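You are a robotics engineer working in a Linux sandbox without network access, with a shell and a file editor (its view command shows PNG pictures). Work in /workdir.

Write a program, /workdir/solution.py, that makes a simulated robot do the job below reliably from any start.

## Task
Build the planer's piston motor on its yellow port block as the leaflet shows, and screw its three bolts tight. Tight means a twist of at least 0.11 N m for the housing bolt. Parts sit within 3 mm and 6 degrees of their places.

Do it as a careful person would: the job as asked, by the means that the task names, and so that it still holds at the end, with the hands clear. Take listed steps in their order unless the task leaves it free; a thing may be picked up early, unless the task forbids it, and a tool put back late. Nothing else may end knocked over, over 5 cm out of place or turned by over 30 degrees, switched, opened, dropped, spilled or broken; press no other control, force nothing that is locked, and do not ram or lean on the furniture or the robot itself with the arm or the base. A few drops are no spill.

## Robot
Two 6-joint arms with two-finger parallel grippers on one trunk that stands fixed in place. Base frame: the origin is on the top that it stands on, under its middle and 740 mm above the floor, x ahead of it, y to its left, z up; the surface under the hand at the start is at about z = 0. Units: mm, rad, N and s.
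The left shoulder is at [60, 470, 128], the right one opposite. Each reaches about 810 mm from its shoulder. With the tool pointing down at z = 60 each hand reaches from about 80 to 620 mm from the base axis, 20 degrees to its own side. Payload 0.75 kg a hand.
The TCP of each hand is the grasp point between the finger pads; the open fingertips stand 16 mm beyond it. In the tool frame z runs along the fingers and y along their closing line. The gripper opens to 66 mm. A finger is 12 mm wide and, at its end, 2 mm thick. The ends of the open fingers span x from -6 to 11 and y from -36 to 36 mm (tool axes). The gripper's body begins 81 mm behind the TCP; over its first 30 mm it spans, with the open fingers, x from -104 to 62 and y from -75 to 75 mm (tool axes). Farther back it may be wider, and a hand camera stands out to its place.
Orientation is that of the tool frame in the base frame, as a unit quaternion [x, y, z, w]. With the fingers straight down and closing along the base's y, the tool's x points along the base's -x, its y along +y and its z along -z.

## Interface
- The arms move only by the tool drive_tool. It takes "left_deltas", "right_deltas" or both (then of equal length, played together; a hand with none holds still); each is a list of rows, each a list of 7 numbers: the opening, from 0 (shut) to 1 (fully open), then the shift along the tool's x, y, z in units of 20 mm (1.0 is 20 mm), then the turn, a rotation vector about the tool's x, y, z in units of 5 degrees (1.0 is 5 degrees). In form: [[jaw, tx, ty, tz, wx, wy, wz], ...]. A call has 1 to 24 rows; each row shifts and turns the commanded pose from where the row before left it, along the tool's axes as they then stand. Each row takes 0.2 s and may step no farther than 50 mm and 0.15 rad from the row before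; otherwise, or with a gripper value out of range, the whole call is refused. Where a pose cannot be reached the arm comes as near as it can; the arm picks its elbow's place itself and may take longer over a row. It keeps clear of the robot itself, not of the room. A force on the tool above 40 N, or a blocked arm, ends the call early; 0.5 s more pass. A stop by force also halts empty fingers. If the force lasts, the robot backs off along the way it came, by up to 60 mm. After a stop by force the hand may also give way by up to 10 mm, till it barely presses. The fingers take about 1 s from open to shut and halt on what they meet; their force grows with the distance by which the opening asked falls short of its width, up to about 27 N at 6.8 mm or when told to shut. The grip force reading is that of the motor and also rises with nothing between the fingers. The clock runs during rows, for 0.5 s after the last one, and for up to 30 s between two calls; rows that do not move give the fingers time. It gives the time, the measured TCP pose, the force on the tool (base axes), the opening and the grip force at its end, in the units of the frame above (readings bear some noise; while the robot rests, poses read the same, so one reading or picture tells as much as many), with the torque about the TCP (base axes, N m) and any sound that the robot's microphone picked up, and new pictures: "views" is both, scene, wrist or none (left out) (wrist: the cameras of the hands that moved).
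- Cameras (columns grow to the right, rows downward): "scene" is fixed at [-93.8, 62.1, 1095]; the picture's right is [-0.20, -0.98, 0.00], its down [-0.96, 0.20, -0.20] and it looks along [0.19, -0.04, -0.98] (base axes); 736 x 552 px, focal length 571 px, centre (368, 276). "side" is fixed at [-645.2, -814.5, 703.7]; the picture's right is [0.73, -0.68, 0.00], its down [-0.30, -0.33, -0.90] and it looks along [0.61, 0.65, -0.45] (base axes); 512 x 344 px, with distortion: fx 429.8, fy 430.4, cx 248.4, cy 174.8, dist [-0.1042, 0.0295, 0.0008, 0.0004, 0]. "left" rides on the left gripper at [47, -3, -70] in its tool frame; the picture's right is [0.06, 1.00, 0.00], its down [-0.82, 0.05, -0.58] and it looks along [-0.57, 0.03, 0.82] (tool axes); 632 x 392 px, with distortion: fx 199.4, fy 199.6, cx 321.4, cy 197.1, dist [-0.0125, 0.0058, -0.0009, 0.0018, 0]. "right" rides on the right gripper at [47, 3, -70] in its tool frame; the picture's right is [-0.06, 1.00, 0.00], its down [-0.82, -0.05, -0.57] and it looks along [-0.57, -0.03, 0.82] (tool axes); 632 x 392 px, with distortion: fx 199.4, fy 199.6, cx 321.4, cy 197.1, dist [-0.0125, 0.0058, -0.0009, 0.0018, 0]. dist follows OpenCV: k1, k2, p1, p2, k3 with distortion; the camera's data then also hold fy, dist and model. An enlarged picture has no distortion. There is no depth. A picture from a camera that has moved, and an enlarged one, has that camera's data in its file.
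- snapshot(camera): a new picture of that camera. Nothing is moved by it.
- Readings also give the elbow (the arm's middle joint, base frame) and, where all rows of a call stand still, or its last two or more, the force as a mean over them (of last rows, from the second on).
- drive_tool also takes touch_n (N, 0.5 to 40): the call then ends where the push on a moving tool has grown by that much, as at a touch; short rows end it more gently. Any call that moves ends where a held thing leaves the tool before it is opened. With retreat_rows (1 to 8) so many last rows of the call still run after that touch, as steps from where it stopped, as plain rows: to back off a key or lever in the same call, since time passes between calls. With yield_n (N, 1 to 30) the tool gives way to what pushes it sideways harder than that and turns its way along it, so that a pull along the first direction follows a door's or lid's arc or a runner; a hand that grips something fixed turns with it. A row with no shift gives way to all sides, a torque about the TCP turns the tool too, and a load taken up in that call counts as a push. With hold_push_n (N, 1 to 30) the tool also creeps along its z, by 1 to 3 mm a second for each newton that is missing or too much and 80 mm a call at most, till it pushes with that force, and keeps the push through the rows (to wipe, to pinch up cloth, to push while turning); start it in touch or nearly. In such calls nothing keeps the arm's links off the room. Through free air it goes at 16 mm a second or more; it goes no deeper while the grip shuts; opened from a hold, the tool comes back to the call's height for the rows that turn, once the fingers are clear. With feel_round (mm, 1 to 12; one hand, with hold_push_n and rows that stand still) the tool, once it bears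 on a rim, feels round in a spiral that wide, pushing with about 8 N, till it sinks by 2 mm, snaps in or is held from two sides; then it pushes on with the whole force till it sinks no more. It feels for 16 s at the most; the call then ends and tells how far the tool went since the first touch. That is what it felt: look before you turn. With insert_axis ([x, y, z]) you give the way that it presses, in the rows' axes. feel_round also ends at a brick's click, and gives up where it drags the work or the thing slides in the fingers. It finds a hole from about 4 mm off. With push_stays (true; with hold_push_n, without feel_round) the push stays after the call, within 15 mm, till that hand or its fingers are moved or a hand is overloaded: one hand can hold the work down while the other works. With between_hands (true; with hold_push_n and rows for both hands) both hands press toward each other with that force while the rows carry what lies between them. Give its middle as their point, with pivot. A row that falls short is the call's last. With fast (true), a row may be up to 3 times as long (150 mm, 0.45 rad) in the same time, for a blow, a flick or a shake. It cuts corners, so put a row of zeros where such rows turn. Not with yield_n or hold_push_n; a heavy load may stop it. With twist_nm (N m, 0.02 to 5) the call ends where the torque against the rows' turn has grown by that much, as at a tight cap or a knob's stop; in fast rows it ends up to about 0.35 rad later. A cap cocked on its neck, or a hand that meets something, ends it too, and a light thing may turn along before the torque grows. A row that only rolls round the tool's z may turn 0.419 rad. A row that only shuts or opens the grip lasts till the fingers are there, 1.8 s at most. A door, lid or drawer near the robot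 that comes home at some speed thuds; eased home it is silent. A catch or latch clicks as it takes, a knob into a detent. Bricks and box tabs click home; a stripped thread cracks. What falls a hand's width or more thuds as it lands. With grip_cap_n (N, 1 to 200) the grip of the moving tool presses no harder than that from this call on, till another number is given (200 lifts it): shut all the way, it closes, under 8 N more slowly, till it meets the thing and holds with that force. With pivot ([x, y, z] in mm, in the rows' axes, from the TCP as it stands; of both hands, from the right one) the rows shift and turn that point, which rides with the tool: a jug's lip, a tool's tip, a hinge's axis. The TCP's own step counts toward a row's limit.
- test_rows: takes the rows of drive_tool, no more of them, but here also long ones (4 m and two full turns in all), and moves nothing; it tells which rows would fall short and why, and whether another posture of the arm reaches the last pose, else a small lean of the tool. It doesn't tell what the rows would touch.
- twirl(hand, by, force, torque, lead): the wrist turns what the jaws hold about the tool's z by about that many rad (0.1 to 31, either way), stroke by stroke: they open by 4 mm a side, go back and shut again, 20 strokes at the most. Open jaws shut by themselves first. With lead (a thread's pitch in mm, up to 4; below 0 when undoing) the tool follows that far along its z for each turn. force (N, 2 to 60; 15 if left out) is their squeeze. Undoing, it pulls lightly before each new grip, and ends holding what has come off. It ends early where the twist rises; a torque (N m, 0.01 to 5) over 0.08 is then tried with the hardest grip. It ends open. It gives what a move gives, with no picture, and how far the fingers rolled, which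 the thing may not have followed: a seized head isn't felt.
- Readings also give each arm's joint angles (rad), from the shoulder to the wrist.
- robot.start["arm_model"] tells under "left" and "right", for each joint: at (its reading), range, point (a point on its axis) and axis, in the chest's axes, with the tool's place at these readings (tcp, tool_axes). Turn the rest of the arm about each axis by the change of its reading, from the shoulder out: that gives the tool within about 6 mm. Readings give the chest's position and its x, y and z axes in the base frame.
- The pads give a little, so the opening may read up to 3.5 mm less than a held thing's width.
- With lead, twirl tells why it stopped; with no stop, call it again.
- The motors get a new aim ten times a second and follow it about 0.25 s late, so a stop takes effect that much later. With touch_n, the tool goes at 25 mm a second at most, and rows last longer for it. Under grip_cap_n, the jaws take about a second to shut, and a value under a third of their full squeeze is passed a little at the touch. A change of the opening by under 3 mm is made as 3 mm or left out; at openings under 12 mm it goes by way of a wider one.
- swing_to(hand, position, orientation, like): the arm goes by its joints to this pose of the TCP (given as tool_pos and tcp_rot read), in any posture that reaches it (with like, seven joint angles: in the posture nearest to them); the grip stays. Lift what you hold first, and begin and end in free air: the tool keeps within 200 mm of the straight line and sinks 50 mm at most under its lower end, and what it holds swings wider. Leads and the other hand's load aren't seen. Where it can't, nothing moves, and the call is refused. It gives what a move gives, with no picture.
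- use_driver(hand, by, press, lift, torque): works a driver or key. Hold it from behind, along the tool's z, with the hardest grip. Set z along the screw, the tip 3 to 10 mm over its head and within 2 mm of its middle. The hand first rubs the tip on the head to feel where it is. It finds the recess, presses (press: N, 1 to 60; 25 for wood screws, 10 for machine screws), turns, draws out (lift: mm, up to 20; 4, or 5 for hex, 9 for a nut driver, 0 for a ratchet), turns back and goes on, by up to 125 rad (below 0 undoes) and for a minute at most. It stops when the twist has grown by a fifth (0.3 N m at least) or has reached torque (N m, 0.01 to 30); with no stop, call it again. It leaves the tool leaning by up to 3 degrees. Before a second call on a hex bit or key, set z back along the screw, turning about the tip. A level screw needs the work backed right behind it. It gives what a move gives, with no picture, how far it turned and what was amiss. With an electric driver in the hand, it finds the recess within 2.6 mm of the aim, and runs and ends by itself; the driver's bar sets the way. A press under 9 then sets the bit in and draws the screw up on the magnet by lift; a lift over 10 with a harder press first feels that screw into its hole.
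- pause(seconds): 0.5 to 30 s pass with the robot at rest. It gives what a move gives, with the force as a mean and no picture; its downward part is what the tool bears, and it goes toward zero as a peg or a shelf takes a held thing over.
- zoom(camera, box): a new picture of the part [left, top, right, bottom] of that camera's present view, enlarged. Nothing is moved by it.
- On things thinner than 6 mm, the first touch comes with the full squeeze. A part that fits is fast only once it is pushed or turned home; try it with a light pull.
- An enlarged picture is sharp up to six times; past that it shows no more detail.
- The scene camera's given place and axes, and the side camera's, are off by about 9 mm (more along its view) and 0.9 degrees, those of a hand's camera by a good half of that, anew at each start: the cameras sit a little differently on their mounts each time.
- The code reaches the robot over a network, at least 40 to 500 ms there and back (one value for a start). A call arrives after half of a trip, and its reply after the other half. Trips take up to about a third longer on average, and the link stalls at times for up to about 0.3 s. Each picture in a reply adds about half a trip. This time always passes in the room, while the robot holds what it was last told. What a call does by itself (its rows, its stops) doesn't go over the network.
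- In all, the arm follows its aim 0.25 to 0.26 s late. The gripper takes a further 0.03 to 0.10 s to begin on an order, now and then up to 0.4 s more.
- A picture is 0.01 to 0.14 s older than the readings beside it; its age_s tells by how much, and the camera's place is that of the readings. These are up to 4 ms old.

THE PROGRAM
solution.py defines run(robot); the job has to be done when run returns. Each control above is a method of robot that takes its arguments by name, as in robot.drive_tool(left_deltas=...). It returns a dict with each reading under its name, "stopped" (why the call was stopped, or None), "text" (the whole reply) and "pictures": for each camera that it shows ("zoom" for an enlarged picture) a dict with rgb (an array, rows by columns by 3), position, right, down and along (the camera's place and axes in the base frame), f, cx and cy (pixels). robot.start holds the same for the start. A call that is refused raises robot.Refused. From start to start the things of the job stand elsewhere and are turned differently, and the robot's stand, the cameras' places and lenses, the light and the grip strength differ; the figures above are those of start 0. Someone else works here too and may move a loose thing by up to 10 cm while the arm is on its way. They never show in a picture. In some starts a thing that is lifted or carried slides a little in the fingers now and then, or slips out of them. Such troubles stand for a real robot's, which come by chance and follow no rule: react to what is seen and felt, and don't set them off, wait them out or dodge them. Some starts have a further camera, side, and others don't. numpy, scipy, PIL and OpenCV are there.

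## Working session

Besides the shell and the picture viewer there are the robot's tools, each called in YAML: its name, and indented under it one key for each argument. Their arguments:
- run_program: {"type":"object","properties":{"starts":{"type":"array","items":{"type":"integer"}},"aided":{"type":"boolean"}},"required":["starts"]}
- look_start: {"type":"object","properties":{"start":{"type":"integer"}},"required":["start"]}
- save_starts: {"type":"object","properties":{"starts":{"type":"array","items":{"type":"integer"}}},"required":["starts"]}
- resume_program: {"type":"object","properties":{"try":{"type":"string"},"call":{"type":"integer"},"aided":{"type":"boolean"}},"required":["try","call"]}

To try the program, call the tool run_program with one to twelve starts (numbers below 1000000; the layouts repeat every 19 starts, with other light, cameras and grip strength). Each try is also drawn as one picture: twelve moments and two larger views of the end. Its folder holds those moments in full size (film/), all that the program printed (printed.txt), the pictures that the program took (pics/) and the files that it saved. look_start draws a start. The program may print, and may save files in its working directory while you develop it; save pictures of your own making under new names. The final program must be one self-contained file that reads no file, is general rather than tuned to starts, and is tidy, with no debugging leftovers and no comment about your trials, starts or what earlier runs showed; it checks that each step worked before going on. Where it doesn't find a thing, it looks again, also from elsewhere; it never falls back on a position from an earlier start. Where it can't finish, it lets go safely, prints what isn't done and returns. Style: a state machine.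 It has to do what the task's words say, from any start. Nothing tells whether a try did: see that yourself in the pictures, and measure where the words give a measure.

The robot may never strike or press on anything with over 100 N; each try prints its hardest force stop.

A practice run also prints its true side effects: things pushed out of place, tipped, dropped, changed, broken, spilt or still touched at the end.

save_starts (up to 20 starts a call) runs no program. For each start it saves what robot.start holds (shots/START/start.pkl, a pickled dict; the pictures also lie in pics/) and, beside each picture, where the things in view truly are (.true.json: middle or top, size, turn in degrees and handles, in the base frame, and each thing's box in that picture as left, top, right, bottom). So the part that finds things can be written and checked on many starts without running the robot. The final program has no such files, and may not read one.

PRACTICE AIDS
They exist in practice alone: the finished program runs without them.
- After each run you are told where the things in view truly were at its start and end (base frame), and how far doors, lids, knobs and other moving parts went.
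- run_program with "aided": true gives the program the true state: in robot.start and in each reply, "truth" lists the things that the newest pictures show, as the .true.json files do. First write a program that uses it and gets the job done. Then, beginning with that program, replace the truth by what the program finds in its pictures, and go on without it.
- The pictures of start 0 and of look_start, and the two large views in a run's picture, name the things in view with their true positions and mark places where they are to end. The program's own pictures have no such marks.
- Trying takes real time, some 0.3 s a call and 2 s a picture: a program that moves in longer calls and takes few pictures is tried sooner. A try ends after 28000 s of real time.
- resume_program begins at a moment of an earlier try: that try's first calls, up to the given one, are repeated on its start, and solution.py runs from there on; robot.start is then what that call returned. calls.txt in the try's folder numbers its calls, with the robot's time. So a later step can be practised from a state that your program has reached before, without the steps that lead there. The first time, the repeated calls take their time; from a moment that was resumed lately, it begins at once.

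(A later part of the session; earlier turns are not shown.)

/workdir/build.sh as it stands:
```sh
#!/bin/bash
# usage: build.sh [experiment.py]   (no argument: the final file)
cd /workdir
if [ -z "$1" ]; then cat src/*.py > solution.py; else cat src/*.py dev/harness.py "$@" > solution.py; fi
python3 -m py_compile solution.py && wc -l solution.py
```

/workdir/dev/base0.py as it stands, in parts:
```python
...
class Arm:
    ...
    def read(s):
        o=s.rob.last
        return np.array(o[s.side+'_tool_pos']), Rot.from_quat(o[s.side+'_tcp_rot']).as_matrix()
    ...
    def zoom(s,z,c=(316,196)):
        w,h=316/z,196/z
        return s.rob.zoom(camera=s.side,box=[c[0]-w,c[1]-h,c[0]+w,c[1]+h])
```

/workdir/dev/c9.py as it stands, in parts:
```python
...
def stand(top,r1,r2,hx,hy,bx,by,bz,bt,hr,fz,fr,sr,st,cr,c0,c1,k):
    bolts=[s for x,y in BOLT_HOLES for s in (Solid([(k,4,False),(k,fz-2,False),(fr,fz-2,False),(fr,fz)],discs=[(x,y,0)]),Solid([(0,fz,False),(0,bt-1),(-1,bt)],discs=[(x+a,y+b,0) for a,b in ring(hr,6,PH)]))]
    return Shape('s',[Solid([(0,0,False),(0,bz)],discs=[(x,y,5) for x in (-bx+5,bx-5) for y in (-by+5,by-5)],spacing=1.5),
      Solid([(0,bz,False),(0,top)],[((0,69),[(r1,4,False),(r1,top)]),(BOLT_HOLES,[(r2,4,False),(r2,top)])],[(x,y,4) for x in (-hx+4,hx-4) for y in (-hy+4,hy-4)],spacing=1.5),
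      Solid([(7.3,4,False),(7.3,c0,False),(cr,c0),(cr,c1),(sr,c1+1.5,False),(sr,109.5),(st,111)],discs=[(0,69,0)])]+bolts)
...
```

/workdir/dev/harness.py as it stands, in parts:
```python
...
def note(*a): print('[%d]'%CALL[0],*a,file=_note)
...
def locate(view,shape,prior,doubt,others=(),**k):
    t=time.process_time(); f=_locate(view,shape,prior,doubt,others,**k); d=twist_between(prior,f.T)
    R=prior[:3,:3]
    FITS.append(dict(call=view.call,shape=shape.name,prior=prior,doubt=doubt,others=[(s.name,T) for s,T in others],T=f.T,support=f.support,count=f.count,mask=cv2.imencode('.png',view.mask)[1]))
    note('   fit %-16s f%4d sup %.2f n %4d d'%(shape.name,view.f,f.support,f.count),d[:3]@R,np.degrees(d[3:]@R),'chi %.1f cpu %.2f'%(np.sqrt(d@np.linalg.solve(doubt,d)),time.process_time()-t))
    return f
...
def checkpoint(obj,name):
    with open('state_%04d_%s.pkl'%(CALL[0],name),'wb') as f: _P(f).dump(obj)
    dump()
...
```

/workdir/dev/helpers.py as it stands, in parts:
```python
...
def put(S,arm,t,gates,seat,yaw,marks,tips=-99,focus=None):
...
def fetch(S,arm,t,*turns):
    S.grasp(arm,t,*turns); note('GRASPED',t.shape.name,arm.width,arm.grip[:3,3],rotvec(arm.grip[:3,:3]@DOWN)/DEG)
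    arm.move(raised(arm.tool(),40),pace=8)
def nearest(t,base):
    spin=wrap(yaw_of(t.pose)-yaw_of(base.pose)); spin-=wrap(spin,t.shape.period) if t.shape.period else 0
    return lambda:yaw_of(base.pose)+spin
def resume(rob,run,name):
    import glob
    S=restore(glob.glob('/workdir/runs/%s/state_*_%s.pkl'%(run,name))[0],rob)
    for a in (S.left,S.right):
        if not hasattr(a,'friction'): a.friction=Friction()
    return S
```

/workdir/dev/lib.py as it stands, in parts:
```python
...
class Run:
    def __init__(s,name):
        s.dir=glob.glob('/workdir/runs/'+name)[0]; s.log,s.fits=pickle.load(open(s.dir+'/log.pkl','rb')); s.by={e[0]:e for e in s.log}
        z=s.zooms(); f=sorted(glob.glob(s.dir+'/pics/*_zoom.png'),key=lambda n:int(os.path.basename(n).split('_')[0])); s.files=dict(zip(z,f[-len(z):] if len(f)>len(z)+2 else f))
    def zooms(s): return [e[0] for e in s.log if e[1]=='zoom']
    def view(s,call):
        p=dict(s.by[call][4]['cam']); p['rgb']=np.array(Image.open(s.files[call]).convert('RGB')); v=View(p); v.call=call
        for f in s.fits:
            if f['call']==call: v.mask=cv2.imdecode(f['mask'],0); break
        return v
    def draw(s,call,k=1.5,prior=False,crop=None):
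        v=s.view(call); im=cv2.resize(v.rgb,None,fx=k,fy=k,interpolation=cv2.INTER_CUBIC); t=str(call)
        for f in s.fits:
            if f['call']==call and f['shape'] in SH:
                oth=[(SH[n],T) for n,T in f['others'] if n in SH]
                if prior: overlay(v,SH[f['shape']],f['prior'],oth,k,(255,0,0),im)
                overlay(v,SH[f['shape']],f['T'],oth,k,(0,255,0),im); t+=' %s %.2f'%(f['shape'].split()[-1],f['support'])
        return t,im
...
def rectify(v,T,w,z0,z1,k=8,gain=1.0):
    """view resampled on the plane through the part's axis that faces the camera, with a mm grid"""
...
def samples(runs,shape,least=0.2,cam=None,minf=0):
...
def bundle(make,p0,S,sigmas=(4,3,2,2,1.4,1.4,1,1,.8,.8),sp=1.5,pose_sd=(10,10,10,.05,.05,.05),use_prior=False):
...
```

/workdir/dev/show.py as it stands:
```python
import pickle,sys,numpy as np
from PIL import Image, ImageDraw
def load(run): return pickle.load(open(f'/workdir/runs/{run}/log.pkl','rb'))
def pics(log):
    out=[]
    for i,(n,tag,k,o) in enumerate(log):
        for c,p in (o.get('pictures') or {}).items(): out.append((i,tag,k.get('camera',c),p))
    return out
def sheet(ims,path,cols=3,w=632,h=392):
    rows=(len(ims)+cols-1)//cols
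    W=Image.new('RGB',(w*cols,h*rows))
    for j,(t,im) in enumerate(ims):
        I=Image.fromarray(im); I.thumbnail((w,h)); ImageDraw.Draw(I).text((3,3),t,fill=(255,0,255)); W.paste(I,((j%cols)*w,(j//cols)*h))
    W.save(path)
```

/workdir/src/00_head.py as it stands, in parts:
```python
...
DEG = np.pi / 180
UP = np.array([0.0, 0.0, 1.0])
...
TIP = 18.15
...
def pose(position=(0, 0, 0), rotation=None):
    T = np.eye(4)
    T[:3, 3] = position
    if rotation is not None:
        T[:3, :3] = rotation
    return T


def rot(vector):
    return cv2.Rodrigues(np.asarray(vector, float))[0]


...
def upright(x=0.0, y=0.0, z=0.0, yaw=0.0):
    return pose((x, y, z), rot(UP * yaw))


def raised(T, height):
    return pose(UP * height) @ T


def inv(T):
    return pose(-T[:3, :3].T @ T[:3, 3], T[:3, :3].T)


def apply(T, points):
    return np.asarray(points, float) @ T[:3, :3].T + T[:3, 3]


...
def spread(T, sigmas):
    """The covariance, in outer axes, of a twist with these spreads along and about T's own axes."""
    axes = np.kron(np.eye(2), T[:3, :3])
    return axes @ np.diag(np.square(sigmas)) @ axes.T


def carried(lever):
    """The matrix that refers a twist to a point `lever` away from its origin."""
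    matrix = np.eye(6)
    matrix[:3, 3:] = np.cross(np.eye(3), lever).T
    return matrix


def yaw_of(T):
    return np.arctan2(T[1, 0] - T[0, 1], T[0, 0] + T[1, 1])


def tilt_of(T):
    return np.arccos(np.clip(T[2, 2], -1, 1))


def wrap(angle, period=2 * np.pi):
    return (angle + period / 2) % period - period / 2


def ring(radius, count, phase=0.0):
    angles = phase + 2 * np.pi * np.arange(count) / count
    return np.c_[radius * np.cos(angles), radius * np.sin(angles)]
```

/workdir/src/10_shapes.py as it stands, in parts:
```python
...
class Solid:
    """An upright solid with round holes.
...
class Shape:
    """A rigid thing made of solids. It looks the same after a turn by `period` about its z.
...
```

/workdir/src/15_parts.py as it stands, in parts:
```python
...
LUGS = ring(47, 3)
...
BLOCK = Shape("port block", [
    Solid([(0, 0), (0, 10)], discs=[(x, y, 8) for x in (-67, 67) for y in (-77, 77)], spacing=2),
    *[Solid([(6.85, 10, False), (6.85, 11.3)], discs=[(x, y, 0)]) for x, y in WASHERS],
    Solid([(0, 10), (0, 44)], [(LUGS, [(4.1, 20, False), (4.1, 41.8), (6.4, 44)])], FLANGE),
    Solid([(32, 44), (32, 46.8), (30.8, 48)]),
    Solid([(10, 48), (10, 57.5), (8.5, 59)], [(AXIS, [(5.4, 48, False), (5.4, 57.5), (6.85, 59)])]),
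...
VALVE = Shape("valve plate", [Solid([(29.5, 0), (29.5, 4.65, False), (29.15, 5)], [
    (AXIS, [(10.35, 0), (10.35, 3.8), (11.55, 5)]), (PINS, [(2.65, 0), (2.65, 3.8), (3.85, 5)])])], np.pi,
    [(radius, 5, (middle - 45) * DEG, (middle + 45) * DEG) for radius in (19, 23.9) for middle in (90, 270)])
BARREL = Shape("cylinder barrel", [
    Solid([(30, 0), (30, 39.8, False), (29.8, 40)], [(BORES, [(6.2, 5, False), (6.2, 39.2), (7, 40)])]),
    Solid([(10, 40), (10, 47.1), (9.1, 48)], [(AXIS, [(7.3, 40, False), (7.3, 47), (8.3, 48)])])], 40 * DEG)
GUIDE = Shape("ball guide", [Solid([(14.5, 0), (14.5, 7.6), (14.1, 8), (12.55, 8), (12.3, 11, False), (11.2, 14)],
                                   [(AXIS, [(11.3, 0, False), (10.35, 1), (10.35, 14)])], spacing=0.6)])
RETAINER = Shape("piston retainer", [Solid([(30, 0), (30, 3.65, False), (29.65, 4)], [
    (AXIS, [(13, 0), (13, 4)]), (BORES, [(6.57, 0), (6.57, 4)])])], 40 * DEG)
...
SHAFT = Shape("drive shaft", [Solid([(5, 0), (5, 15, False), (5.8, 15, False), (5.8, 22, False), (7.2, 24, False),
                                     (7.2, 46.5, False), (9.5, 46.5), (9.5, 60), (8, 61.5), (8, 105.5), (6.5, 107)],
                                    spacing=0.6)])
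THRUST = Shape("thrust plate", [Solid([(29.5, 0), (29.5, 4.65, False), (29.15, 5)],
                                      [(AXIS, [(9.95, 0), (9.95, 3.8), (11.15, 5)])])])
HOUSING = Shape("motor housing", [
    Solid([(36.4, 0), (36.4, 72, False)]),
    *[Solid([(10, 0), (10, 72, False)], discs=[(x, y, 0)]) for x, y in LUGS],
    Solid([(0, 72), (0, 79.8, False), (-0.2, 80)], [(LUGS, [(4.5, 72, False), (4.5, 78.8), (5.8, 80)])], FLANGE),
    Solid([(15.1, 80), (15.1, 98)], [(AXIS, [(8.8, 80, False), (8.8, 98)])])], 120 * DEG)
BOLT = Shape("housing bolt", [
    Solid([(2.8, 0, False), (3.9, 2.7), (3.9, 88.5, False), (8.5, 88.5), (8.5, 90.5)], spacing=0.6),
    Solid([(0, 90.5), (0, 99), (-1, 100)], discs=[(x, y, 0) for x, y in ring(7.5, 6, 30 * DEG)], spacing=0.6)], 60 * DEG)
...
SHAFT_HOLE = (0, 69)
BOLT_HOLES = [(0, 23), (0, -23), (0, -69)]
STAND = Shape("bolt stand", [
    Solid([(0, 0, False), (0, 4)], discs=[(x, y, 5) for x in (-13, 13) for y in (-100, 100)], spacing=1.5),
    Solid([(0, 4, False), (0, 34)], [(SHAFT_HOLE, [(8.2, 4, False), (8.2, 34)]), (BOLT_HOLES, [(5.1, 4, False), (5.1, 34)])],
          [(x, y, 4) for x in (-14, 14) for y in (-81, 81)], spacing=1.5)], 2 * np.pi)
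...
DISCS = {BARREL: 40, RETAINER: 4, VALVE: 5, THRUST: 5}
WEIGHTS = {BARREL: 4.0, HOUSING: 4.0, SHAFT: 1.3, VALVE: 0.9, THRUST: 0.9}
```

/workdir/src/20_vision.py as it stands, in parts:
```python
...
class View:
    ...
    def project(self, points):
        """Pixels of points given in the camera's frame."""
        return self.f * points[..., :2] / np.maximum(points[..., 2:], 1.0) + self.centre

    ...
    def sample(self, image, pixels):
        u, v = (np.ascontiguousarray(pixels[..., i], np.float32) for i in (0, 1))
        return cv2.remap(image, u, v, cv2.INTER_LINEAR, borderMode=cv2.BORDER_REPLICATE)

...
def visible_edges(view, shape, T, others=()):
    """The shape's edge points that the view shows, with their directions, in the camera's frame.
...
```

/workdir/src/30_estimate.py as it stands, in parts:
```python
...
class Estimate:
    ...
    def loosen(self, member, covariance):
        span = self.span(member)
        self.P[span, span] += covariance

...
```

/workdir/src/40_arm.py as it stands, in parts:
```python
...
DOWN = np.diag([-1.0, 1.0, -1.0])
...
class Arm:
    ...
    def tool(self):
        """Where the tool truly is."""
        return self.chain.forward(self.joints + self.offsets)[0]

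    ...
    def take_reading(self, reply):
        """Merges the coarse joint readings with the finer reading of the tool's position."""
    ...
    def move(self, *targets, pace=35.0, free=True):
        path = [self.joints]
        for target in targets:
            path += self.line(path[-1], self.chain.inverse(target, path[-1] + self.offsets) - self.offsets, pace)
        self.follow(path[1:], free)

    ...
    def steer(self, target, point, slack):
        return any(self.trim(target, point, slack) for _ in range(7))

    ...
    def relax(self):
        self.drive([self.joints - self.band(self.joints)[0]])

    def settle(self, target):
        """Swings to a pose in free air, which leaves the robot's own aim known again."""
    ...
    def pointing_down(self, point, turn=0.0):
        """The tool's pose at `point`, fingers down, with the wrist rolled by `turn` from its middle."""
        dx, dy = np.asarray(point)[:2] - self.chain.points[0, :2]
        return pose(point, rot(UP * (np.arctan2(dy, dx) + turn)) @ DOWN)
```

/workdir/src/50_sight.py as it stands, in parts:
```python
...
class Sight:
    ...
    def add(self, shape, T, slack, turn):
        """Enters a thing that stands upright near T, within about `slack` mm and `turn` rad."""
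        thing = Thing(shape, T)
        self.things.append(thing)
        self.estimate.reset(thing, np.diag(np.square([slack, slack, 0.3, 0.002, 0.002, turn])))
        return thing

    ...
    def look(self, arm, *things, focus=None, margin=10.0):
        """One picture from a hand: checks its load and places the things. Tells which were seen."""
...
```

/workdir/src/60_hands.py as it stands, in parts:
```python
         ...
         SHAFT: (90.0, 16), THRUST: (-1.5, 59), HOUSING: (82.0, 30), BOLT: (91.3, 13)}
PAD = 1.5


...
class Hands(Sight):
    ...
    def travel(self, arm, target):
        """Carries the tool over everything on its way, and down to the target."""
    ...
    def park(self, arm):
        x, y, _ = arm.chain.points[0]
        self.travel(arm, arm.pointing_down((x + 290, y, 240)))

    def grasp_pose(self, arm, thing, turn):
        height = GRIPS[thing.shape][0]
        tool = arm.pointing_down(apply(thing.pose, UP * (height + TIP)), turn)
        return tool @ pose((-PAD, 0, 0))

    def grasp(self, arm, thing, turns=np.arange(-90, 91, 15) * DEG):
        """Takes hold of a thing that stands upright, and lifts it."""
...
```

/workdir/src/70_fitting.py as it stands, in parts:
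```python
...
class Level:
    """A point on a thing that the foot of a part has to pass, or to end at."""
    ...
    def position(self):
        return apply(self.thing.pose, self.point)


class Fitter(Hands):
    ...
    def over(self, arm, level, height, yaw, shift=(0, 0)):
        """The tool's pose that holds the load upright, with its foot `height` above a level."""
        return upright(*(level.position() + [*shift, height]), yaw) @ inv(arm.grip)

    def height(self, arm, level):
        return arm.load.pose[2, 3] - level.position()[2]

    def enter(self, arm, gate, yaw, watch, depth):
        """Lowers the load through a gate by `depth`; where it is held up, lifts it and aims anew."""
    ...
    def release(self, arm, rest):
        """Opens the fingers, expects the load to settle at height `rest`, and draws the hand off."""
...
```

```bash
cd /workdir && ls runs/019_start1/*.pkl | tail -2; sed -i 's/BARREL: 4.0, HOUSING: 4.0/BARREL: 3.5, HOUSING: 3.0/' src/15_parts.py; cat > dev/e12.py <<'E'
def dev_main(rob):
    S=resume(rob,'019_start1','piston8'); B=S.by[BLOCK.name]; L,R=S.left,S.right; valve,barrel,guide,ret,stand,thrust,housing=(S.by[s.name] for s in (VALVE,BARREL,GUIDE,RETAINER,STAND,THRUST,HOUSING))
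    shaft=S.by[SHAFT.name]=S.add(SHAFT,stand.pose@upright(*SHAFT_HOLE,4),1,0.001)
    S.bolts=[S.add(BOLT,stand.pose@upright(*xy,4),1,0.05) for xy in BOLT_HOLES]
    S.grasp(R,shaft); note('GRASPED',R.width,R.grip[:3,3]); R.move(raised(R.tool(),45),pace=8)
    yaw=yaw_of(R.pointing_down(B.pose[:3,3])@R.grip); gate=Level(barrel,48); marks=[B,barrel,ret]
    S.travel(R,S.over(R,gate,20,yaw)); S.look(R,*marks); R.move(S.over(R,gate,8,yaw),pace=8); S.look(R,*marks)
    R.steer(S.over(R,gate,5,yaw),R.grip[:3,3],[.6,.6,2,.012,.012,.1])
    for h in (-8,-18,-26,-34,-42,-50,-55):
        R.move(S.over(R,gate,h,yaw),pace=4,free=False); S.look(R,*marks); note('SHAFT',h,shaft.pose[:3,3]-gate.position(),R.force,R.grip[:3,3])
        if S.height(R,gate)>h+4:
            for d in (0.15,0.3,0.45,0.6):
                R.move(S.over(R,gate,h,yaw+d),pace=4,free=False); note('SHAFT twist',d,shaft.pose[:3,3]-gate.position(),R.force)
                if S.height(R,gate)<h+3: break
            yaw+=d
    S.look(R,*marks); S.release(R,shaft.pose[2,3]); S.look(R,*marks,shaft); note('PLACED shaft',(inv(B.pose)@shaft.pose)[:3,3]); S.park(R); checkpoint(S,'shaft')
    fetch(S,L,thrust); yaw=yaw_of(L.pointing_down(B.pose[:3,3])@L.grip)
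    put(S,L,thrust,[Level(shaft,107),Level(shaft,61.5)],Level(ret,8),lambda:yaw,[B,barrel,shaft],-3,[shaft]); checkpoint(S,'thrust')
E
./build.sh dev/helpers.py dev/e12.py
```

```text
runs/019_start1/state_0406_piston7.pkl
runs/019_start1/state_0442_piston8.pkl
1197 solution.py
```

resume_program:
  try: "019_start1"
  call: 442

```text
start 1: the program ran to its end; ended at 864 s after 70 calls; force stops 0; side effects: none; picture: runs/020_start1/film.png
truly, at the start (base frame, mm): valve plate middle [75.0, 145.0, 16.0], turned -70.0 degrees; cylinder barrel middle [180.0, 167.0, 24.0], turned -102.0 degrees; ball guide middle [262.0, 170.0, 7.0], turned -65.0 degrees; piston retainer middle [75.0, 235.0, 15.0], turned -90.0 degrees; motor piston middle [59.0, -169.0, 29.0], turned -90.0 degrees; motor piston middle [59.0, -215.0, 29.0], turned -90.0 degrees; motor piston middle [59.0, -261.0, 29.0], turned -90.0 degrees; motor piston middle [105.0, -169.0, 29.0], turned -90.0 degrees; motor piston middle [105.0, -215.0, 29.0], turned -90.0 degrees; motor piston middle [105.0, -261.0, 29.0], turned -90.0 degrees; motor piston middle [151.0, -169.0, 29.0], turned -90.0 degrees; motor piston middle [151.0, -215.0, 29.0], turned -90.0 degrees; motor piston middle [151.0, -261.0, 29.0], turned -90.0 degrees; drive shaft middle [250.0, -166.0, 58.0], turned -90.0 degrees; thrust plate middle [75.0, 325.0, 16.0], turned -90.0 degrees; motor housing middle [226.0, 285.0, 49.0], turned -89.0 degrees
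truly, at the end (base frame, mm): valve plate middle [210.0, 0.0, 51.0], turned -89.0 degrees; cylinder barrel middle [210.0, 0.0, 77.0], turned -70.0 degrees; ball guide middle [210.0, 0.0, 100.0], turned -51.0 degrees; piston retainer middle [210.0, 1.0, 103.0], turned -72.0 degrees; motor piston middle [206.0, -21.0, 85.0], turned -89.0 degrees; motor piston middle [221.0, -19.0, 85.0], turned -93.0 degrees; motor piston middle [230.0, -7.0, 85.0], turned -99.0 degrees; motor piston middle [194.0, 15.0, 85.0], turned -76.0 degrees; motor piston middle [189.0, 1.0, 85.0], turned -80.0 degrees; motor piston middle [194.0, -13.0, 85.0], turned -82.0 degrees; motor piston middle [231.0, 8.0, 85.0], turned -78.0 degrees; motor piston middle [221.0, 19.0, 85.0], turned -80.0 degrees; motor piston middle [207.0, 22.0, 85.0], turned -48.0 degrees; drive shaft middle [210.0, 0.0, 108.0], turned -66.0 degrees; thrust plate middle [210.0, 1.0, 112.0], turned -78.0 degrees; motor housing middle [226.0, 285.0, 49.0], turned -89.0 degrees
calls 512 wall 942 cpu 12
```

```bash
cd /workdir && grep -E "SHAFT|GRASPED|enter|seat|PLACED|Trouble" runs/020_start1/notes.txt | cut -c1-130 | head -60; head -3 runs/020_start1/calls.txt;  tail -2 runs/020_start1/calls.txt; tail -2 runs/019_start1/calls.txt
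```

```text
[451] GRASPED 15.0 [  2.17   0.61 109.37]
[459] SHAFT -8 [ -0.71  -0.54 -11.43] [-1.  -3.7 -4.7] [  2.08   0.04 110.26]
[461] SHAFT -18 [ -0.26   0.11 -21.06] [ 0.8  2.8 -0.8] [  1.76   0.13 109.83]
[463] SHAFT -26 [ -0.23   0.02 -27.14] [-1.4 -3.4 -4.2] [  1.66   0.2  109.64]
[465] SHAFT -34 [  0.25  -0.03 -30.41] [-1.  -2.6 -2.3] [  2.6   -0.01 109.86]
[467] SHAFT -42 [  0.17   0.01 -30.37] [-0.7 -2.4  2.8] [  5.63  -0.01 109.54]
[468] SHAFT twist 0.15 [  0.77   2.92 -29.72] [-0.5 -1.2  6.9]
[469] SHAFT twist 0.3 [ -0.03   2.13 -30.45] [-0.8 -2.1  4.2]
[470] SHAFT twist 0.45 [ -0.43   1.63 -31.1 ] [-1.2 -1.1  5.1]
[471] SHAFT twist 0.6 [ -0.51   3.74 -31.02] [0.4 0.3 5.2]
[473] SHAFT -50 [  0.38  -0.82 -46.92] [ 0.2 -3.  -3.4] [  6.89   0.04 107.01]
[475] SHAFT -55 [  0.14   0.68 -47.26] [-0.4  0.4  5.7] [  7.6    0.69 105.67]
[476] SHAFT twist 0.15 [  0.41   1.54 -47.68] [0.6 0.3 3.8]
[477] SHAFT twist 0.3 [ -0.14   1.42 -47.8 ] [-1.1 -6.3 -0.1]
[478] SHAFT twist 0.45 [ -0.34   1.4  -48.13] [-0.1  0.6  2.7]
[479] SHAFT twist 0.6 [ -0.89   1.27 -48.27] [-3.2 -5.1 -1.4]
[484] PLACED shaft [-0.18  0.2  54.19]
[496] GRASPED thrust plate 58.1 [ 0.66  0.07 17.09] [ -0.21   0.34 -85.27]
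[505] enter -9.274401376349573 [ 0.26 -0.76 -9.27] [ 0.1 -1.2 -0.7]
[507] seat thrust plate floor -1.2113406215347524 [ 0.57 -0.15 -0.08] [-1.7  5.1 -1.6]
[508] seat [0.37 0.56 0.06] grip [ 0.86  0.14 16.68]
[512] PLACED thrust plate [  0.18   0.23 109.52] -0.01387102740446113 0.06331495987533996
1 0.9 s swing_to
2 3.3 s drive_tool
3 4.2 s swing_to
511 864.1 s drive_tool
512 864.2 s zoom
441 745.4 s drive_tool
442 745.5 s zoom
```

```bash
cd /workdir && grep -E "fit cyl" runs/020_start1/notes.txt | cut -c1-120 | head -12; cd dev; python3 - <<'E'
from lib import *
def top(r,c,name,z,w,k=20,gain=2.2):
    f=[f for f in r.fits if f['call']==c and f['shape']==name][0]; v=r.view(c); xs=np.arange(-w,w,1/k)
    P=np.stack([*np.meshgrid(xs,-xs),np.full((len(xs),)*2,z)],-1); im=v.sample(v.rgb,v.project(apply(f['T'],P)))
    return (255*(im/255.)**(1/gain)).astype('u1')
r=Run('018_start1'); ims=[top(r,c,'cylinder barrel',40,11) for c in (66,86)]
r=Run('013_start3'); 
fs=[f for f in r.fits if f['shape']=='drive shaft']; print([(f['call'],round(f['support'],2)) for f in fs])
for f in fs[-2:]: ims.append(cv2.resize(rectify(r.view(f['call']),f['T'],12,8,52,10)[0],(240,440)))
Image.fromarray(np.hstack(ims)).save('/workdir/pics/c1.png')
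E
```

```text
[454]    fit cylinder barrel  f 529 sup 0.48 n  145 d [-0.17  0.38 -0.19] [-0.03 -0.15 -0.  ] chi 1.3 cpu 0.06
[456]    fit cylinder barrel  f 536 sup 0.46 n  119 d [-0.34  0.11 -0.1 ] [ 0.17 -0.29  0.01] chi 1.8 cpu 0.06
[459]    fit cylinder barrel  f 551 sup 0.47 n  109 d [-0.4  -0.27  0.17] [ 0.06 -0.27  0.  ] chi 2.0 cpu 0.05
[461]    fit cylinder barrel  f 551 sup 0.49 n   97 d [ 0.05  0.33 -0.19] [0.05 0.06 0.01] chi 1.3 cpu 0.05
[463]    fit cylinder barrel  f 551 sup 0.59 n   76 d [ 0.02  0.18 -0.19] [0.03 0.01 0.  ] chi 0.8 cpu 0.06
[465]    fit cylinder barrel  f 544 sup 0.59 n   77 d [ 0.2   0.24 -0.34] [0.04 0.07 0.  ] chi 1.3 cpu 0.06
[467]    fit cylinder barrel  f 536 sup 0.47 n   93 d [-0.02  0.26 -0.01] [0.07 0.06 0.01] chi 1.2 cpu 0.06
[473]    fit cylinder barrel  f 551 sup 0.66 n   94 d [ 0.22  0.16 -0.63] [-0.02  0.01 -0.  ] chi 1.0 cpu 0.06
[475]    fit cylinder barrel  f 529 sup 0.63 n  130 d [ 0.15  0.06 -0.45] [ 0.17  0.02 -0.  ] chi 1.0 cpu 0.06
[480]    fit cylinder barrel  f 525 sup 0.63 n  140 d [-0.05 -0.37  0.52] [-0.18  0.27 -0.  ] chi 1.7 cpu 0.07
[484]    fit cylinder barrel  f 689 sup 0.73 n   94 d [-0.19 -0.37  0.73] [-0.25  0.07 -0.  ] chi 1.6 cpu 0.05
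[499]    fit cylinder barrel  f 528 sup 0.51 n   19 d [-0.34  0.5   0.64] [-0.11 -0.15  0.04] chi 1.4 cpu 0.05
[(38, np.float64(0.47)), (40, np.float64(0.43)), (43, np.float64(0.41)), (46, np.float64(0.31)), (48, np.float64(0.35)), (50, np.float64(0.36)), (52, np.float64(0.2)), (54, np.float64(0.14))]
```

View /workdir/pics/c1.png

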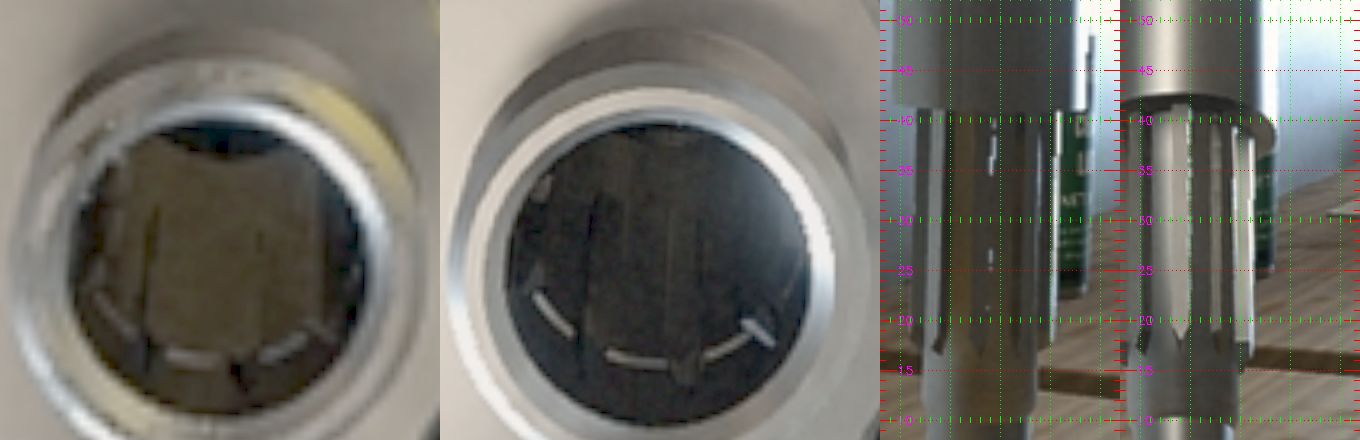

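```bash
cd /workdir && python3 - <<'E'
s=open('src/60_hands.py').read()
s=s.replace('''        tool = arm.pointing_down(apply(thing.pose, UP * (height + TIP)), turn)
        return tool @ pose((-PAD, 0, 0))
''','''        tips = arm.pointing_down(apply(thing.pose, UP * height), turn)
        return tips @ pose(rotation=rot([0, -LEANS.get(thing.shape, 0), 0])) @ pose((-PAD, 0, -TIP))
''').replace("PAD = 1.5\n","LEANS = {BOLT: 12 * DEG}\nPAD = 1.5\n")
open('src/60_hands.py','w').write(s)
E
cat > dev/e13.py <<'E'
def flats(arm,t):
    return wrap(yaw_of(t.pose)-yaw_of(arm.pointing_down(t.pose[:3,3])@pose(rotation=DOWN))+30*DEG,60*DEG)
def dev_main(rob):
    S=resume(rob,'018_start1','setup'); B=S.by[BLOCK.name]; L,R=S.left,S.right; stand,housing=(S.by[s.name] for s in (STAND,HOUSING))
    R.move(raised(R.tool(),90)); S.park(R)
    S.add(SHAFT,stand.pose@upright(*SHAFT_HOLE,4),1,0.001)
    S.bolts=[S.add(BOLT,stand.pose@upright(*xy,4),1,0.05) for xy in BOLT_HOLES]
    fetch(S,L,housing); yaw=nearest(housing,B)
    for h in (120,60,30):
        S.travel(L,S.over(L,Level(B,44),h,yaw())); S.look(L,B,focus=[B])
    put(S,L,housing,[Level(B,48)],Level(B,44),yaw,[B],-99,[B]); S.park(L); checkpoint(S,'housing')
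    R.move(R.pointing_down((230,-120,240))); R.move(R.pointing_down(B.pose[:3,3]+UP*230)); S.look(R,B,housing,focus=[B])
    bolt=S.bolts[0]; S.travel(R,R.pointing_down(apply(bolt.pose,UP*170))); S.look(R,stand,bolt)
    S.grasp(R,bolt,[flats(R,bolt)]); note('GRASPED',R.width,R.grip[:3,3],flats(R,bolt)); R.move(raised(R.tool(),45),pace=8)
    k=int(np.argmax([apply(housing.pose,[*p,0])[1] for p in LUGS])); gate=Level(housing,80,LUGS[k])
    yaw=yaw_of(R.pointing_down(gate.position())@pose(rotation=rot([0,-LEANS[BOLT],0]))@R.grip)
    R.move(raised(R.tool(),145-bolt.pose[2,3]),S.over(R,gate,20,yaw,(-20,-90)),S.over(R,gate,15,yaw,(-20,-30)),S.over(R,gate,15,yaw)); S.look(R,B,housing)
    S.enter(R,gate,lambda:yaw,lambda:S.look(R,B,housing),6)
    for h in (-30,-55,-75,-84):
        R.move(S.over(R,gate,h,yaw),pace=6,free=False); S.look(R,B,housing); note('BOLT',h,bolt.pose[:3,3]-gate.position(),R.force,R.grip[:3,3],tilt_of(bolt.pose)/DEG)
    S.release(R,bolt.pose[2,3]); S.look(R,B,housing,bolt); note('PLACED',bolt.pose[:3,3]-gate.position()); checkpoint(S,'bolt')
    for k in range(4):
        turn=flats(R,bolt); R.jaw=22/66
        at=lambda z:R.pointing_down(apply(bolt.pose,UP*(z+TIP)),turn)
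        R.move(at(104),pace=8); S.look(R,B,housing,bolt); R.steer(at(103),UP*TIP,[.6,.6,2,.01,.01,.03]); R.move(at(93),pace=5); S.look(R,B,housing,bolt); R.steer(at(92.5),UP*TIP,[.5,.5,.9,.01,.01,.03])
        R.relax(); o=rob.twirl(hand='right',by=[6.3,13,13,13][k],force=20,torque=0.16,lead=1.25); note('TWIRL',o['text'][o['text'].find('chest axes'):]); R.take_reading(o)
        T=R.tool(); note('after',R.joints,R.aim,R.width,(inv(bolt.pose)@T)[:3,3])
        R.settle(raised(T,25)); S.estimate.loosen(bolt,np.diag([.1,.1,2,0,0,.5])**2); S.look(R,B,housing,bolt); note('BOLT z',bolt.pose[:3,3]-gate.position(),yaw_of(bolt.pose)/DEG)
E
./build.sh dev/helpers.py dev/e13.py
```

```text
1208 solution.py
```

resume_program:
  try: "018_start1"
  call: 37

```text
start 1: the program ran to its end; ended at 190 s after 51 calls; force stops 0; side effects: motor bolt is still touched; picture: runs/021_start1/film.png
truly, at the start (base frame, mm): valve plate middle [75.0, 145.0, 16.0], turned -70.0 degrees; cylinder barrel middle [180.0, 167.0, 24.0], turned -102.0 degrees; ball guide middle [262.0, 170.0, 7.0], turned -65.0 degrees; piston retainer middle [75.0, 235.0, 15.0], turned -90.0 degrees; motor piston middle [59.0, -169.0, 29.0], turned -90.0 degrees; motor piston middle [59.0, -215.0, 29.0], turned -90.0 degrees; motor piston middle [59.0, -261.0, 29.0], turned -90.0 degrees; motor piston middle [105.0, -169.0, 29.0], turned -90.0 degrees; motor piston middle [105.0, -215.0, 29.0], turned -90.0 degrees; motor piston middle [105.0, -261.0, 29.0], turned -90.0 degrees; motor piston middle [151.0, -169.0, 29.0], turned -90.0 degrees; motor piston middle [151.0, -215.0, 29.0], turned -90.0 degrees; motor piston middle [151.0, -261.0, 29.0], turned -90.0 degrees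; drive shaft middle [250.0, -166.0, 58.0], turned -90.0 degrees; thrust plate middle [75.0, 325.0, 16.0], turned -90.0 degrees; motor housing middle [226.0, 285.0, 49.0], turned -89.0 degrees
truly, at the end (base frame, mm): valve plate middle [75.0, 145.0, 16.0], turned -70.0 degrees; cylinder barrel middle [180.0, 167.0, 24.0], turned -102.0 degrees; ball guide middle [262.0, 170.0, 7.0], turned -65.0 degrees; piston retainer middle [75.0, 235.0, 15.0], turned -90.0 degrees; motor piston middle [59.0, -169.0, 29.0], turned -90.0 degrees; motor piston middle [59.0, -215.0, 29.0], turned -90.0 degrees; motor piston middle [59.0, -261.0, 29.0], turned -90.0 degrees; motor piston middle [105.0, -169.0, 29.0], turned -90.0 degrees; motor piston middle [105.0, -215.0, 29.0], turned -90.0 degrees; motor piston middle [105.0, -261.0, 29.0], turned -90.0 degrees; motor piston middle [151.0, -169.0, 29.0], turned -90.0 degrees; motor piston middle [151.0, -215.0, 29.0], turned -90.0 degrees; motor piston middle [151.0, -261.0, 29.0], turned -90.0 degrees; drive shaft middle [250.0, -166.0, 58.0], turned -90.0 degrees; thrust plate middle [75.0, 325.0, 16.0], turned -90.0 degrees; motor housing middle [218.0, 0.0, 93.0], turned -89.0 degrees
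Traceback (most recent call last):
  File "solution.py", line 1139, in run
    try: dev_main(rob)
         ~~~~~~~~^^^^^
  File "solution.py", line 1194, in dev_main
    S.grasp(R,bolt,[flats(R,bolt)]); note('GRASPED',R.width,R.grip[:3,3],flats(R,bolt)); R.move(raised(R.tool(),45),pace=8)
    ~~~~~~~^^^^^^^^^^^^^^^^^^^^^^^^
  File "solution.py", line 1031, in grasp
    raise Trouble("the fingers missed the %s" % thing.shape.name)
<run_path>.Trouble: the fingers missed the housing bolt
calls 88 wall 130 cpu 9
```

```bash
cd /workdir && grep -E "BOLT|TWIRL|twirl|after|GRASPED|enter|seat|PLACED|Trouble" runs/021_start1/notes.txt | cut -c1-420 | head -60
```

```text
[49] GRASPED motor housing 30.6 [  0.65  -0.15 100.71] [   0.45    0.01 -170.8 ]
[66] enter -3.5090387275863293 [ 0.95 -0.34 -3.51] [-0.2  3.4 -6.8]
[67] seat motor housing floor -3 [ 0.38 -1.16  0.29] [ 1.4 -2.5 -3.8]
[68] seat [-0.67  0.75  0.19] grip [  3.12   0.1  100.72]
[72] PLACED motor housing [-0.25  1.01 44.36] 0.48527029965885415 0.7937118874816221
    S.grasp(R,bolt,[flats(R,bolt)]); note('GRASPED',R.width,R.grip[:3,3],flats(R,bolt)); R.move(raised(R.tool(),45),pace=8)
    raise Trouble("the fingers missed the %s" % thing.shape.name)
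<run_path>.Trouble: the fingers missed the housing bolt
```

```bash
cd /workdir && awk '/^\[(5[0-9]|6[0-9]|7[0-9]|8[0-9])\]/' runs/021_start1/notes.txt | grep -v " mv " | cut -c1-125; cd dev; python3 - <<'E'
from lib import *
r=Run('021_start1'); z=r.zooms(); print(z, len(glob.glob(r.dir+'/pics/*zoom.png')))
f=sorted(glob.glob(r.dir+'/pics/*_zoom.png')); r.files=dict(zip(z,f[-len(z):]))
print(r.log[-1][4]['right_grip_width'])
sheet([r.draw(c,1) for c in (z[6],z[9],z[11],z[-4],z[-2],z[-1])],'/workdir/pics/c1.png',2,632,392)
E
sed -i 's/s.files=dict(zip(z,f\[-len(z):\] if len(f)>len(z)+2 else f))/s.files=dict(zip(z,f[-len(z):]))/' lib.py
```

```text
[52]    fit motor housing    f 282 sup 0.72 n  421 d [ 0.17  0.15 -0.06] [ 0.11 -0.14  0.04] chi 0.2 cpu 0.37
[52]    fit port block       f 282 sup 0.80 n  218 d [ 2.   -4.51  5.42] [-1.01 -0.18 -0.23] chi 0.7 cpu 0.83
[54]    fit motor housing    f 282 sup 0.73 n  423 d [ 0.11  0.05 -0.04] [ 0.03 -0.08 -0.  ] chi 0.1 cpu 0.35
[54]    fit port block       f 282 sup 0.79 n  251 d [-0.31  0.43 -0.76] [ 0.01  0.15 -0.02] chi 0.4 cpu 0.64
[56]    fit motor housing    f 283 sup 0.72 n  424 d [0.07 0.04 0.  ] [ 0.   -0.05 -0.01] chi 0.1 cpu 0.36
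[56]    fit port block       f 283 sup 0.78 n  237 d [-0.14  0.04  0.01] [-0.06  0.01 -0.01] chi 0.3 cpu 0.07
[58]    fit motor housing    f 283 sup 0.73 n  424 d [-0.02 -0.01  0.03] [-0.01  0.01  0.01] chi 0.0 cpu 0.35
[58]    fit port block       f 283 sup 0.78 n  236 d [ 0.07  0.04 -0.08] [-0.06  0.01  0.02] chi 0.3 cpu 0.07
[65]    fit motor housing    f 283 sup 0.73 n  424 d [-0.03 -0.03  0.04] [-0.01  0.03  0.02] chi 0.1 cpu 0.36
[65]    fit port block       f 283 sup 0.78 n  237 d [-0.09  0.08  0.  ] [-0.05 -0.01 -0.  ] chi 0.3 cpu 0.06
[66] enter -3.5090387275863293 [ 0.95 -0.34 -3.51] [-0.2  3.4 -6.8]
[67] seat motor housing floor -3 [ 0.38 -1.16  0.29] [ 1.4 -2.5 -3.8]
[68]    fit motor housing    f 283 sup 0.72 n  438 d [ 2.18 -0.05  0.03] [-0.05 -1.4   0.38] chi 1.4 cpu 0.34
[68]    fit port block       f 283 sup 0.75 n  235 d [ 0.05 -0.02  0.18] [-0.05 -0.05 -0.03] chi 0.4 cpu 0.06
[68] seat [-0.67  0.75  0.19] grip [  3.12   0.1  100.72]
[72]    fit port block       f 369 sup 0.76 n  246 d [-0.01  0.07 -0.09] [-0.01 -0.01 -0.  ] chi 0.1 cpu 0.10
[72]    fit motor housing    f 369 sup 0.71 n  629 d [ 0.07 -0.49  0.45] [-0.32 -0.88  0.1 ] chi 1.5 cpu 0.43
[72] PLACED motor housing [-0.25  1.01 44.36] 0.48527029965885415 0.7937118874816221
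[76]    fit port block       f 396 sup 0.77 n  364 d [-2.37 -2.66  3.44] [-0.06  0.15  0.2 ] chi 0.7 cpu 1.00
[76]    fit motor housing    f 396 sup 0.65 n  727 d [-0.44  0.24 -0.5 ] [-0.12  0.04 -0.08] chi 1.1 cpu 0.15
[78]    fit bolt stand       f 690 sup 0.89 n  232 d [0.65 1.09 0.58] [ 0.18  0.2  -0.12] chi 0.7 cpu 0.45
[78]    fit housing bolt     f 690 sup 0.58 n  430 d [ 0.78  2.95 -1.49] [ 0.97 -1.3  -0.01] chi 2.5 cpu 0.12
[80]    fit housing bolt     f 514 sup 0.59 n  430 d [ 2.   -0.74 -1.01] [ 0.28 -1.87  0.39] chi 2.1 cpu 0.11
[82]    fit housing bolt     f 654 sup 0.52 n  472 d [ 1.    0.47 -0.71] [ 0.38 -1.62 -0.  ] chi 2.0 cpu 0.13
[85]    fit housing bolt     f 618 sup 0.47 n  477 d [ 0.36  0.84 -0.6 ] [ 0.31 -1.32 -0.35] chi 2.3 cpu 0.15
[88] Traceback (most recent call last):
[41, 43, 46, 49, 52, 54, 56, 58, 65, 68, 72, 76, 78, 80, 82, 85] 17
15.6
```

View /workdir/pics/c1.png

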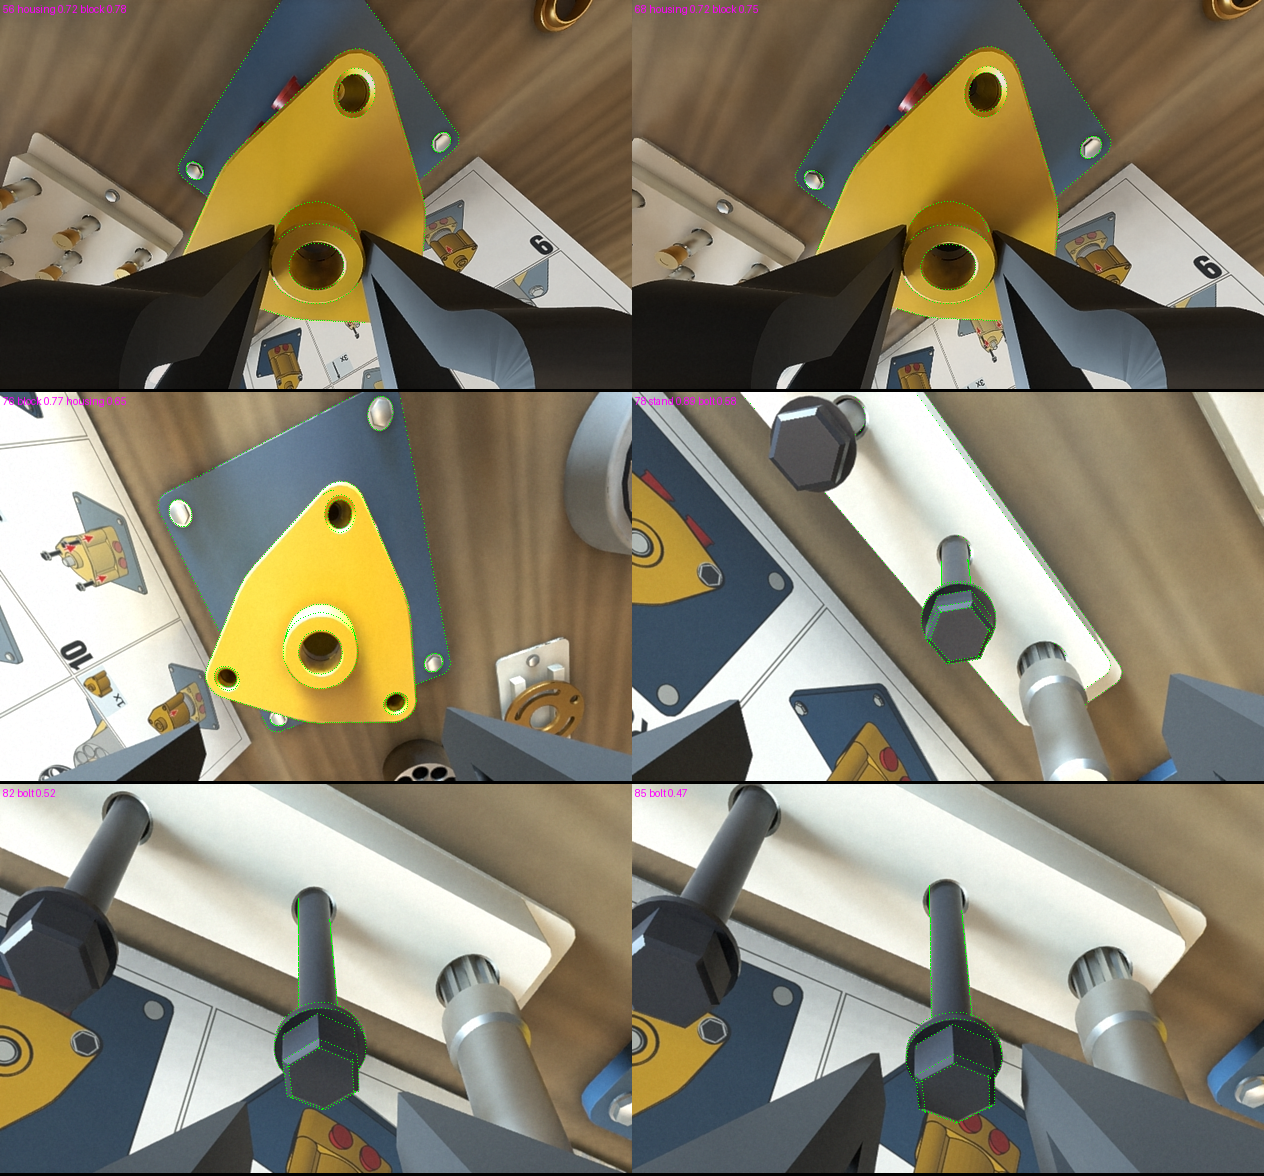

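```bash
cd /workdir/dev && cat > d3.py <<'E'
from lib import *
def bolt(rs,z1,rf,z2,rh,z3,ch,z4,z0):
    return Shape("housing bolt", [
    Solid([(2.8, z0, False), (rs, z0+2.7), (rs, z1, False), (rf, z1), (rf, z2)], spacing=0.6),
    Solid([(rh-7.5, z2), (rh-7.5, z3), (rh-7.5-ch, z4)], discs=[(x, y, 0) for x, y in ring(7.5, 6, 30 * DEG)], spacing=0.6)], 60 * DEG)
S=samples(['021_start1','013_start4'],'housing bolt',0.15); print([s[3] for s in S])
ims=[]
for s in (S[3],S[7],S[-2],S[-1]):
    v,T=s[:2]; c=v.project(apply(T,[0,0,94])); sc=v.f/np.linalg.norm(apply(T,[0,0,94])); k=17/sc*1.0
    M=np.array([[k,0,220-k*c[0]],[0,k,220-k*c[1]]]); im=cv2.warpAffine(v.rgb,M,(440,440),flags=cv2.INTER_CUBIC); im=(255*(im/255.)**.55).astype('u1')
    p,t=visible_edges(v,BOLT,T); q=np.round(v.project(p)*k+M[:,2]).astype(int)
    for u,w in q:
        if 0<=u<440 and 0<=w<440: im[w,u]=(0,255,0)
    ims.append(im)
Image.fromarray(np.vstack([np.hstack(ims[:2]),np.hstack(ims[2:])])).save('/workdir/pics/c1.png')
E
python3 d3.py
```

```text
['0211:78', '0211:80', '0211:82', '0211:85', '0134:38', '0134:40', '0134:42', '0134:46', '0134:48', '0134:50', '0134:52', '0134:54', '0134:56']
```

View /workdir/pics/c1.png

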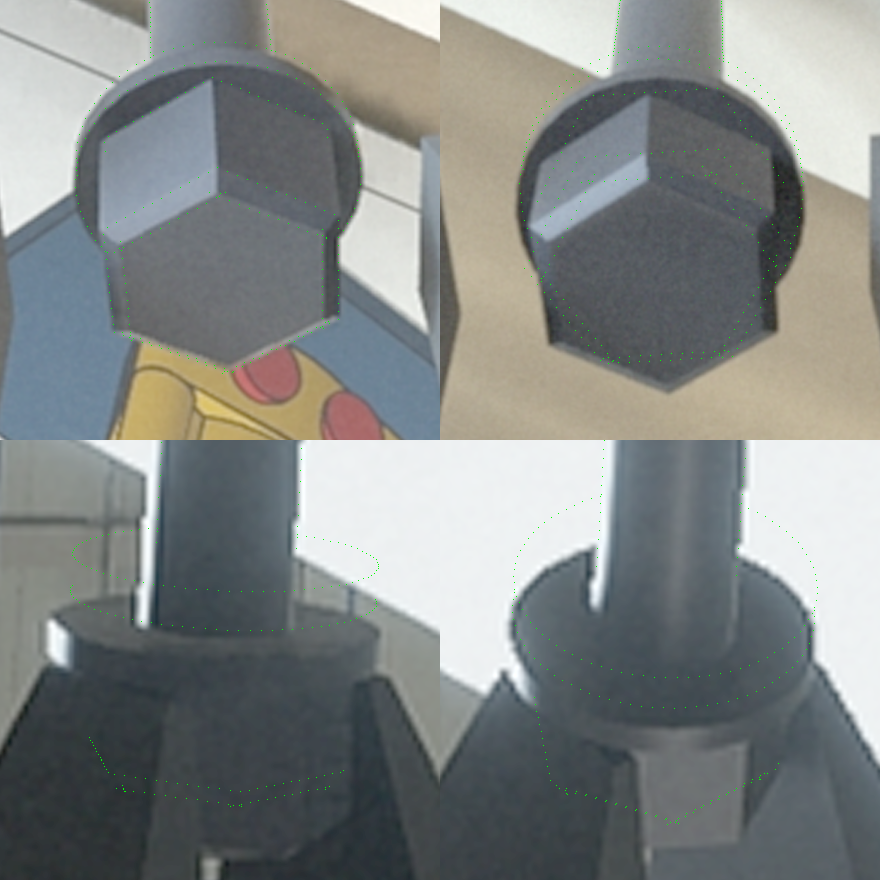

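```bash
cd /workdir/dev && cat > d3.py <<'E'
from lib import *
def bolt(rs,z1,rf,z2,rh,z3,ch,z0):
    return Shape("housing bolt", [
    Solid([(2.8, z0, False), (rs, z0+2.7), (rs, z1, False), (rf, z1), (rf, z2)], spacing=0.6),
    Solid([(0, z2), (0, z3)], discs=[(x, y, 0) for x, y in ring(rh, 6, 30 * DEG)], spacing=0.6),
    Solid([(0, z3,False), (0, 100)], discs=[(x, y, 0) for x, y in ring(rh-ch, 6, 30 * DEG)], spacing=0.6)], 60 * DEG)
S=samples(['021_start1','013_start4'],'housing bolt',0.15)
sh=bolt(3.9,88.5,8.5,90.5,7.5,99,1,0)
for s in S:
    T=s[1]@upright(z=95)
    best=None
    for yaw in (0,30*DEG):
        T0=s[1]@upright(yaw=yaw); D=carried(s[1][:3,3]-T[:3,3]); f=locate(s[0],sh,T0,D@spread(T,[3,3,5,.02,.02,.3])@D.T,s[2])
        if not best or f.support>best.support: best=f
    s[1]=best.T; print(s[3],round(best.support,2),np.linalg.norm(apply(best.T,[0,0,95])).round(1),end='; ')
print()
sh,p=bundle(bolt,dict(rs=3.9,z1=88.5,rf=8.5,z2=90.5,rh=7.5,z3=99,ch=1,z0=0),S,sigmas=(3,3,2,2,1.4,1.4,1,1,.8,.8),sp=.7,pose_sd=(10,10,10,.01,.01,.05))
ims=[]
for s in (S[3],S[7],S[-2],S[-1]):
    v,T=s[:2]; c=v.project(apply(T,[0,0,94])); sc=v.f/np.linalg.norm(apply(T,[0,0,94])); k=14/sc*1.0
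    M=np.array([[k,0,170-k*c[0]],[0,k,170-k*c[1]]]); im=cv2.warpAffine(v.rgb,M,(340,340),flags=cv2.INTER_CUBIC); im=(255*(im/255.)**.55).astype('u1')
    p,t=visible_edges(v,sh,T); q=np.round(v.project(p)*k+M[:,2]).astype(int)
    for u,w in q:
        if 0<=u<340 and 0<=w<340: im[w,u]=(0,255,0)
    ims.append(im)
Image.fromarray(np.hstack(ims)).save('/workdir/pics/c1.png')
E
python3 d3.py
```

```text
0211:78 0.61 160.0; 0211:80 0.67 152.1; 0211:82 0.58 121.7; 0211:85 0.52 108.1; 0134:38 0.6 153.4; 0134:40 0.55 144.2; 0134:42 0.56 110.1; 0134:46 0.57 94.5; 0134:48 0.48 95.8; 0134:50 0.57 95.6; 0134:52 0.57 94.8; 0134:54 0.53 203.1; 0134:56 0.46 213.3; 
rs=3.95(0.03) z1=90.48(0.11) rf=8.72(0.08) z2=90.49(0.11) rh=7.75(0.07) z3=98.59(0.07) ch=0.97(0.03) z0=-0.13(0.65)
 support [0.62 0.72 0.63 0.6  0.64 0.64 0.63 0.7  0.54 0.58 0.66 0.52 0.49]
```

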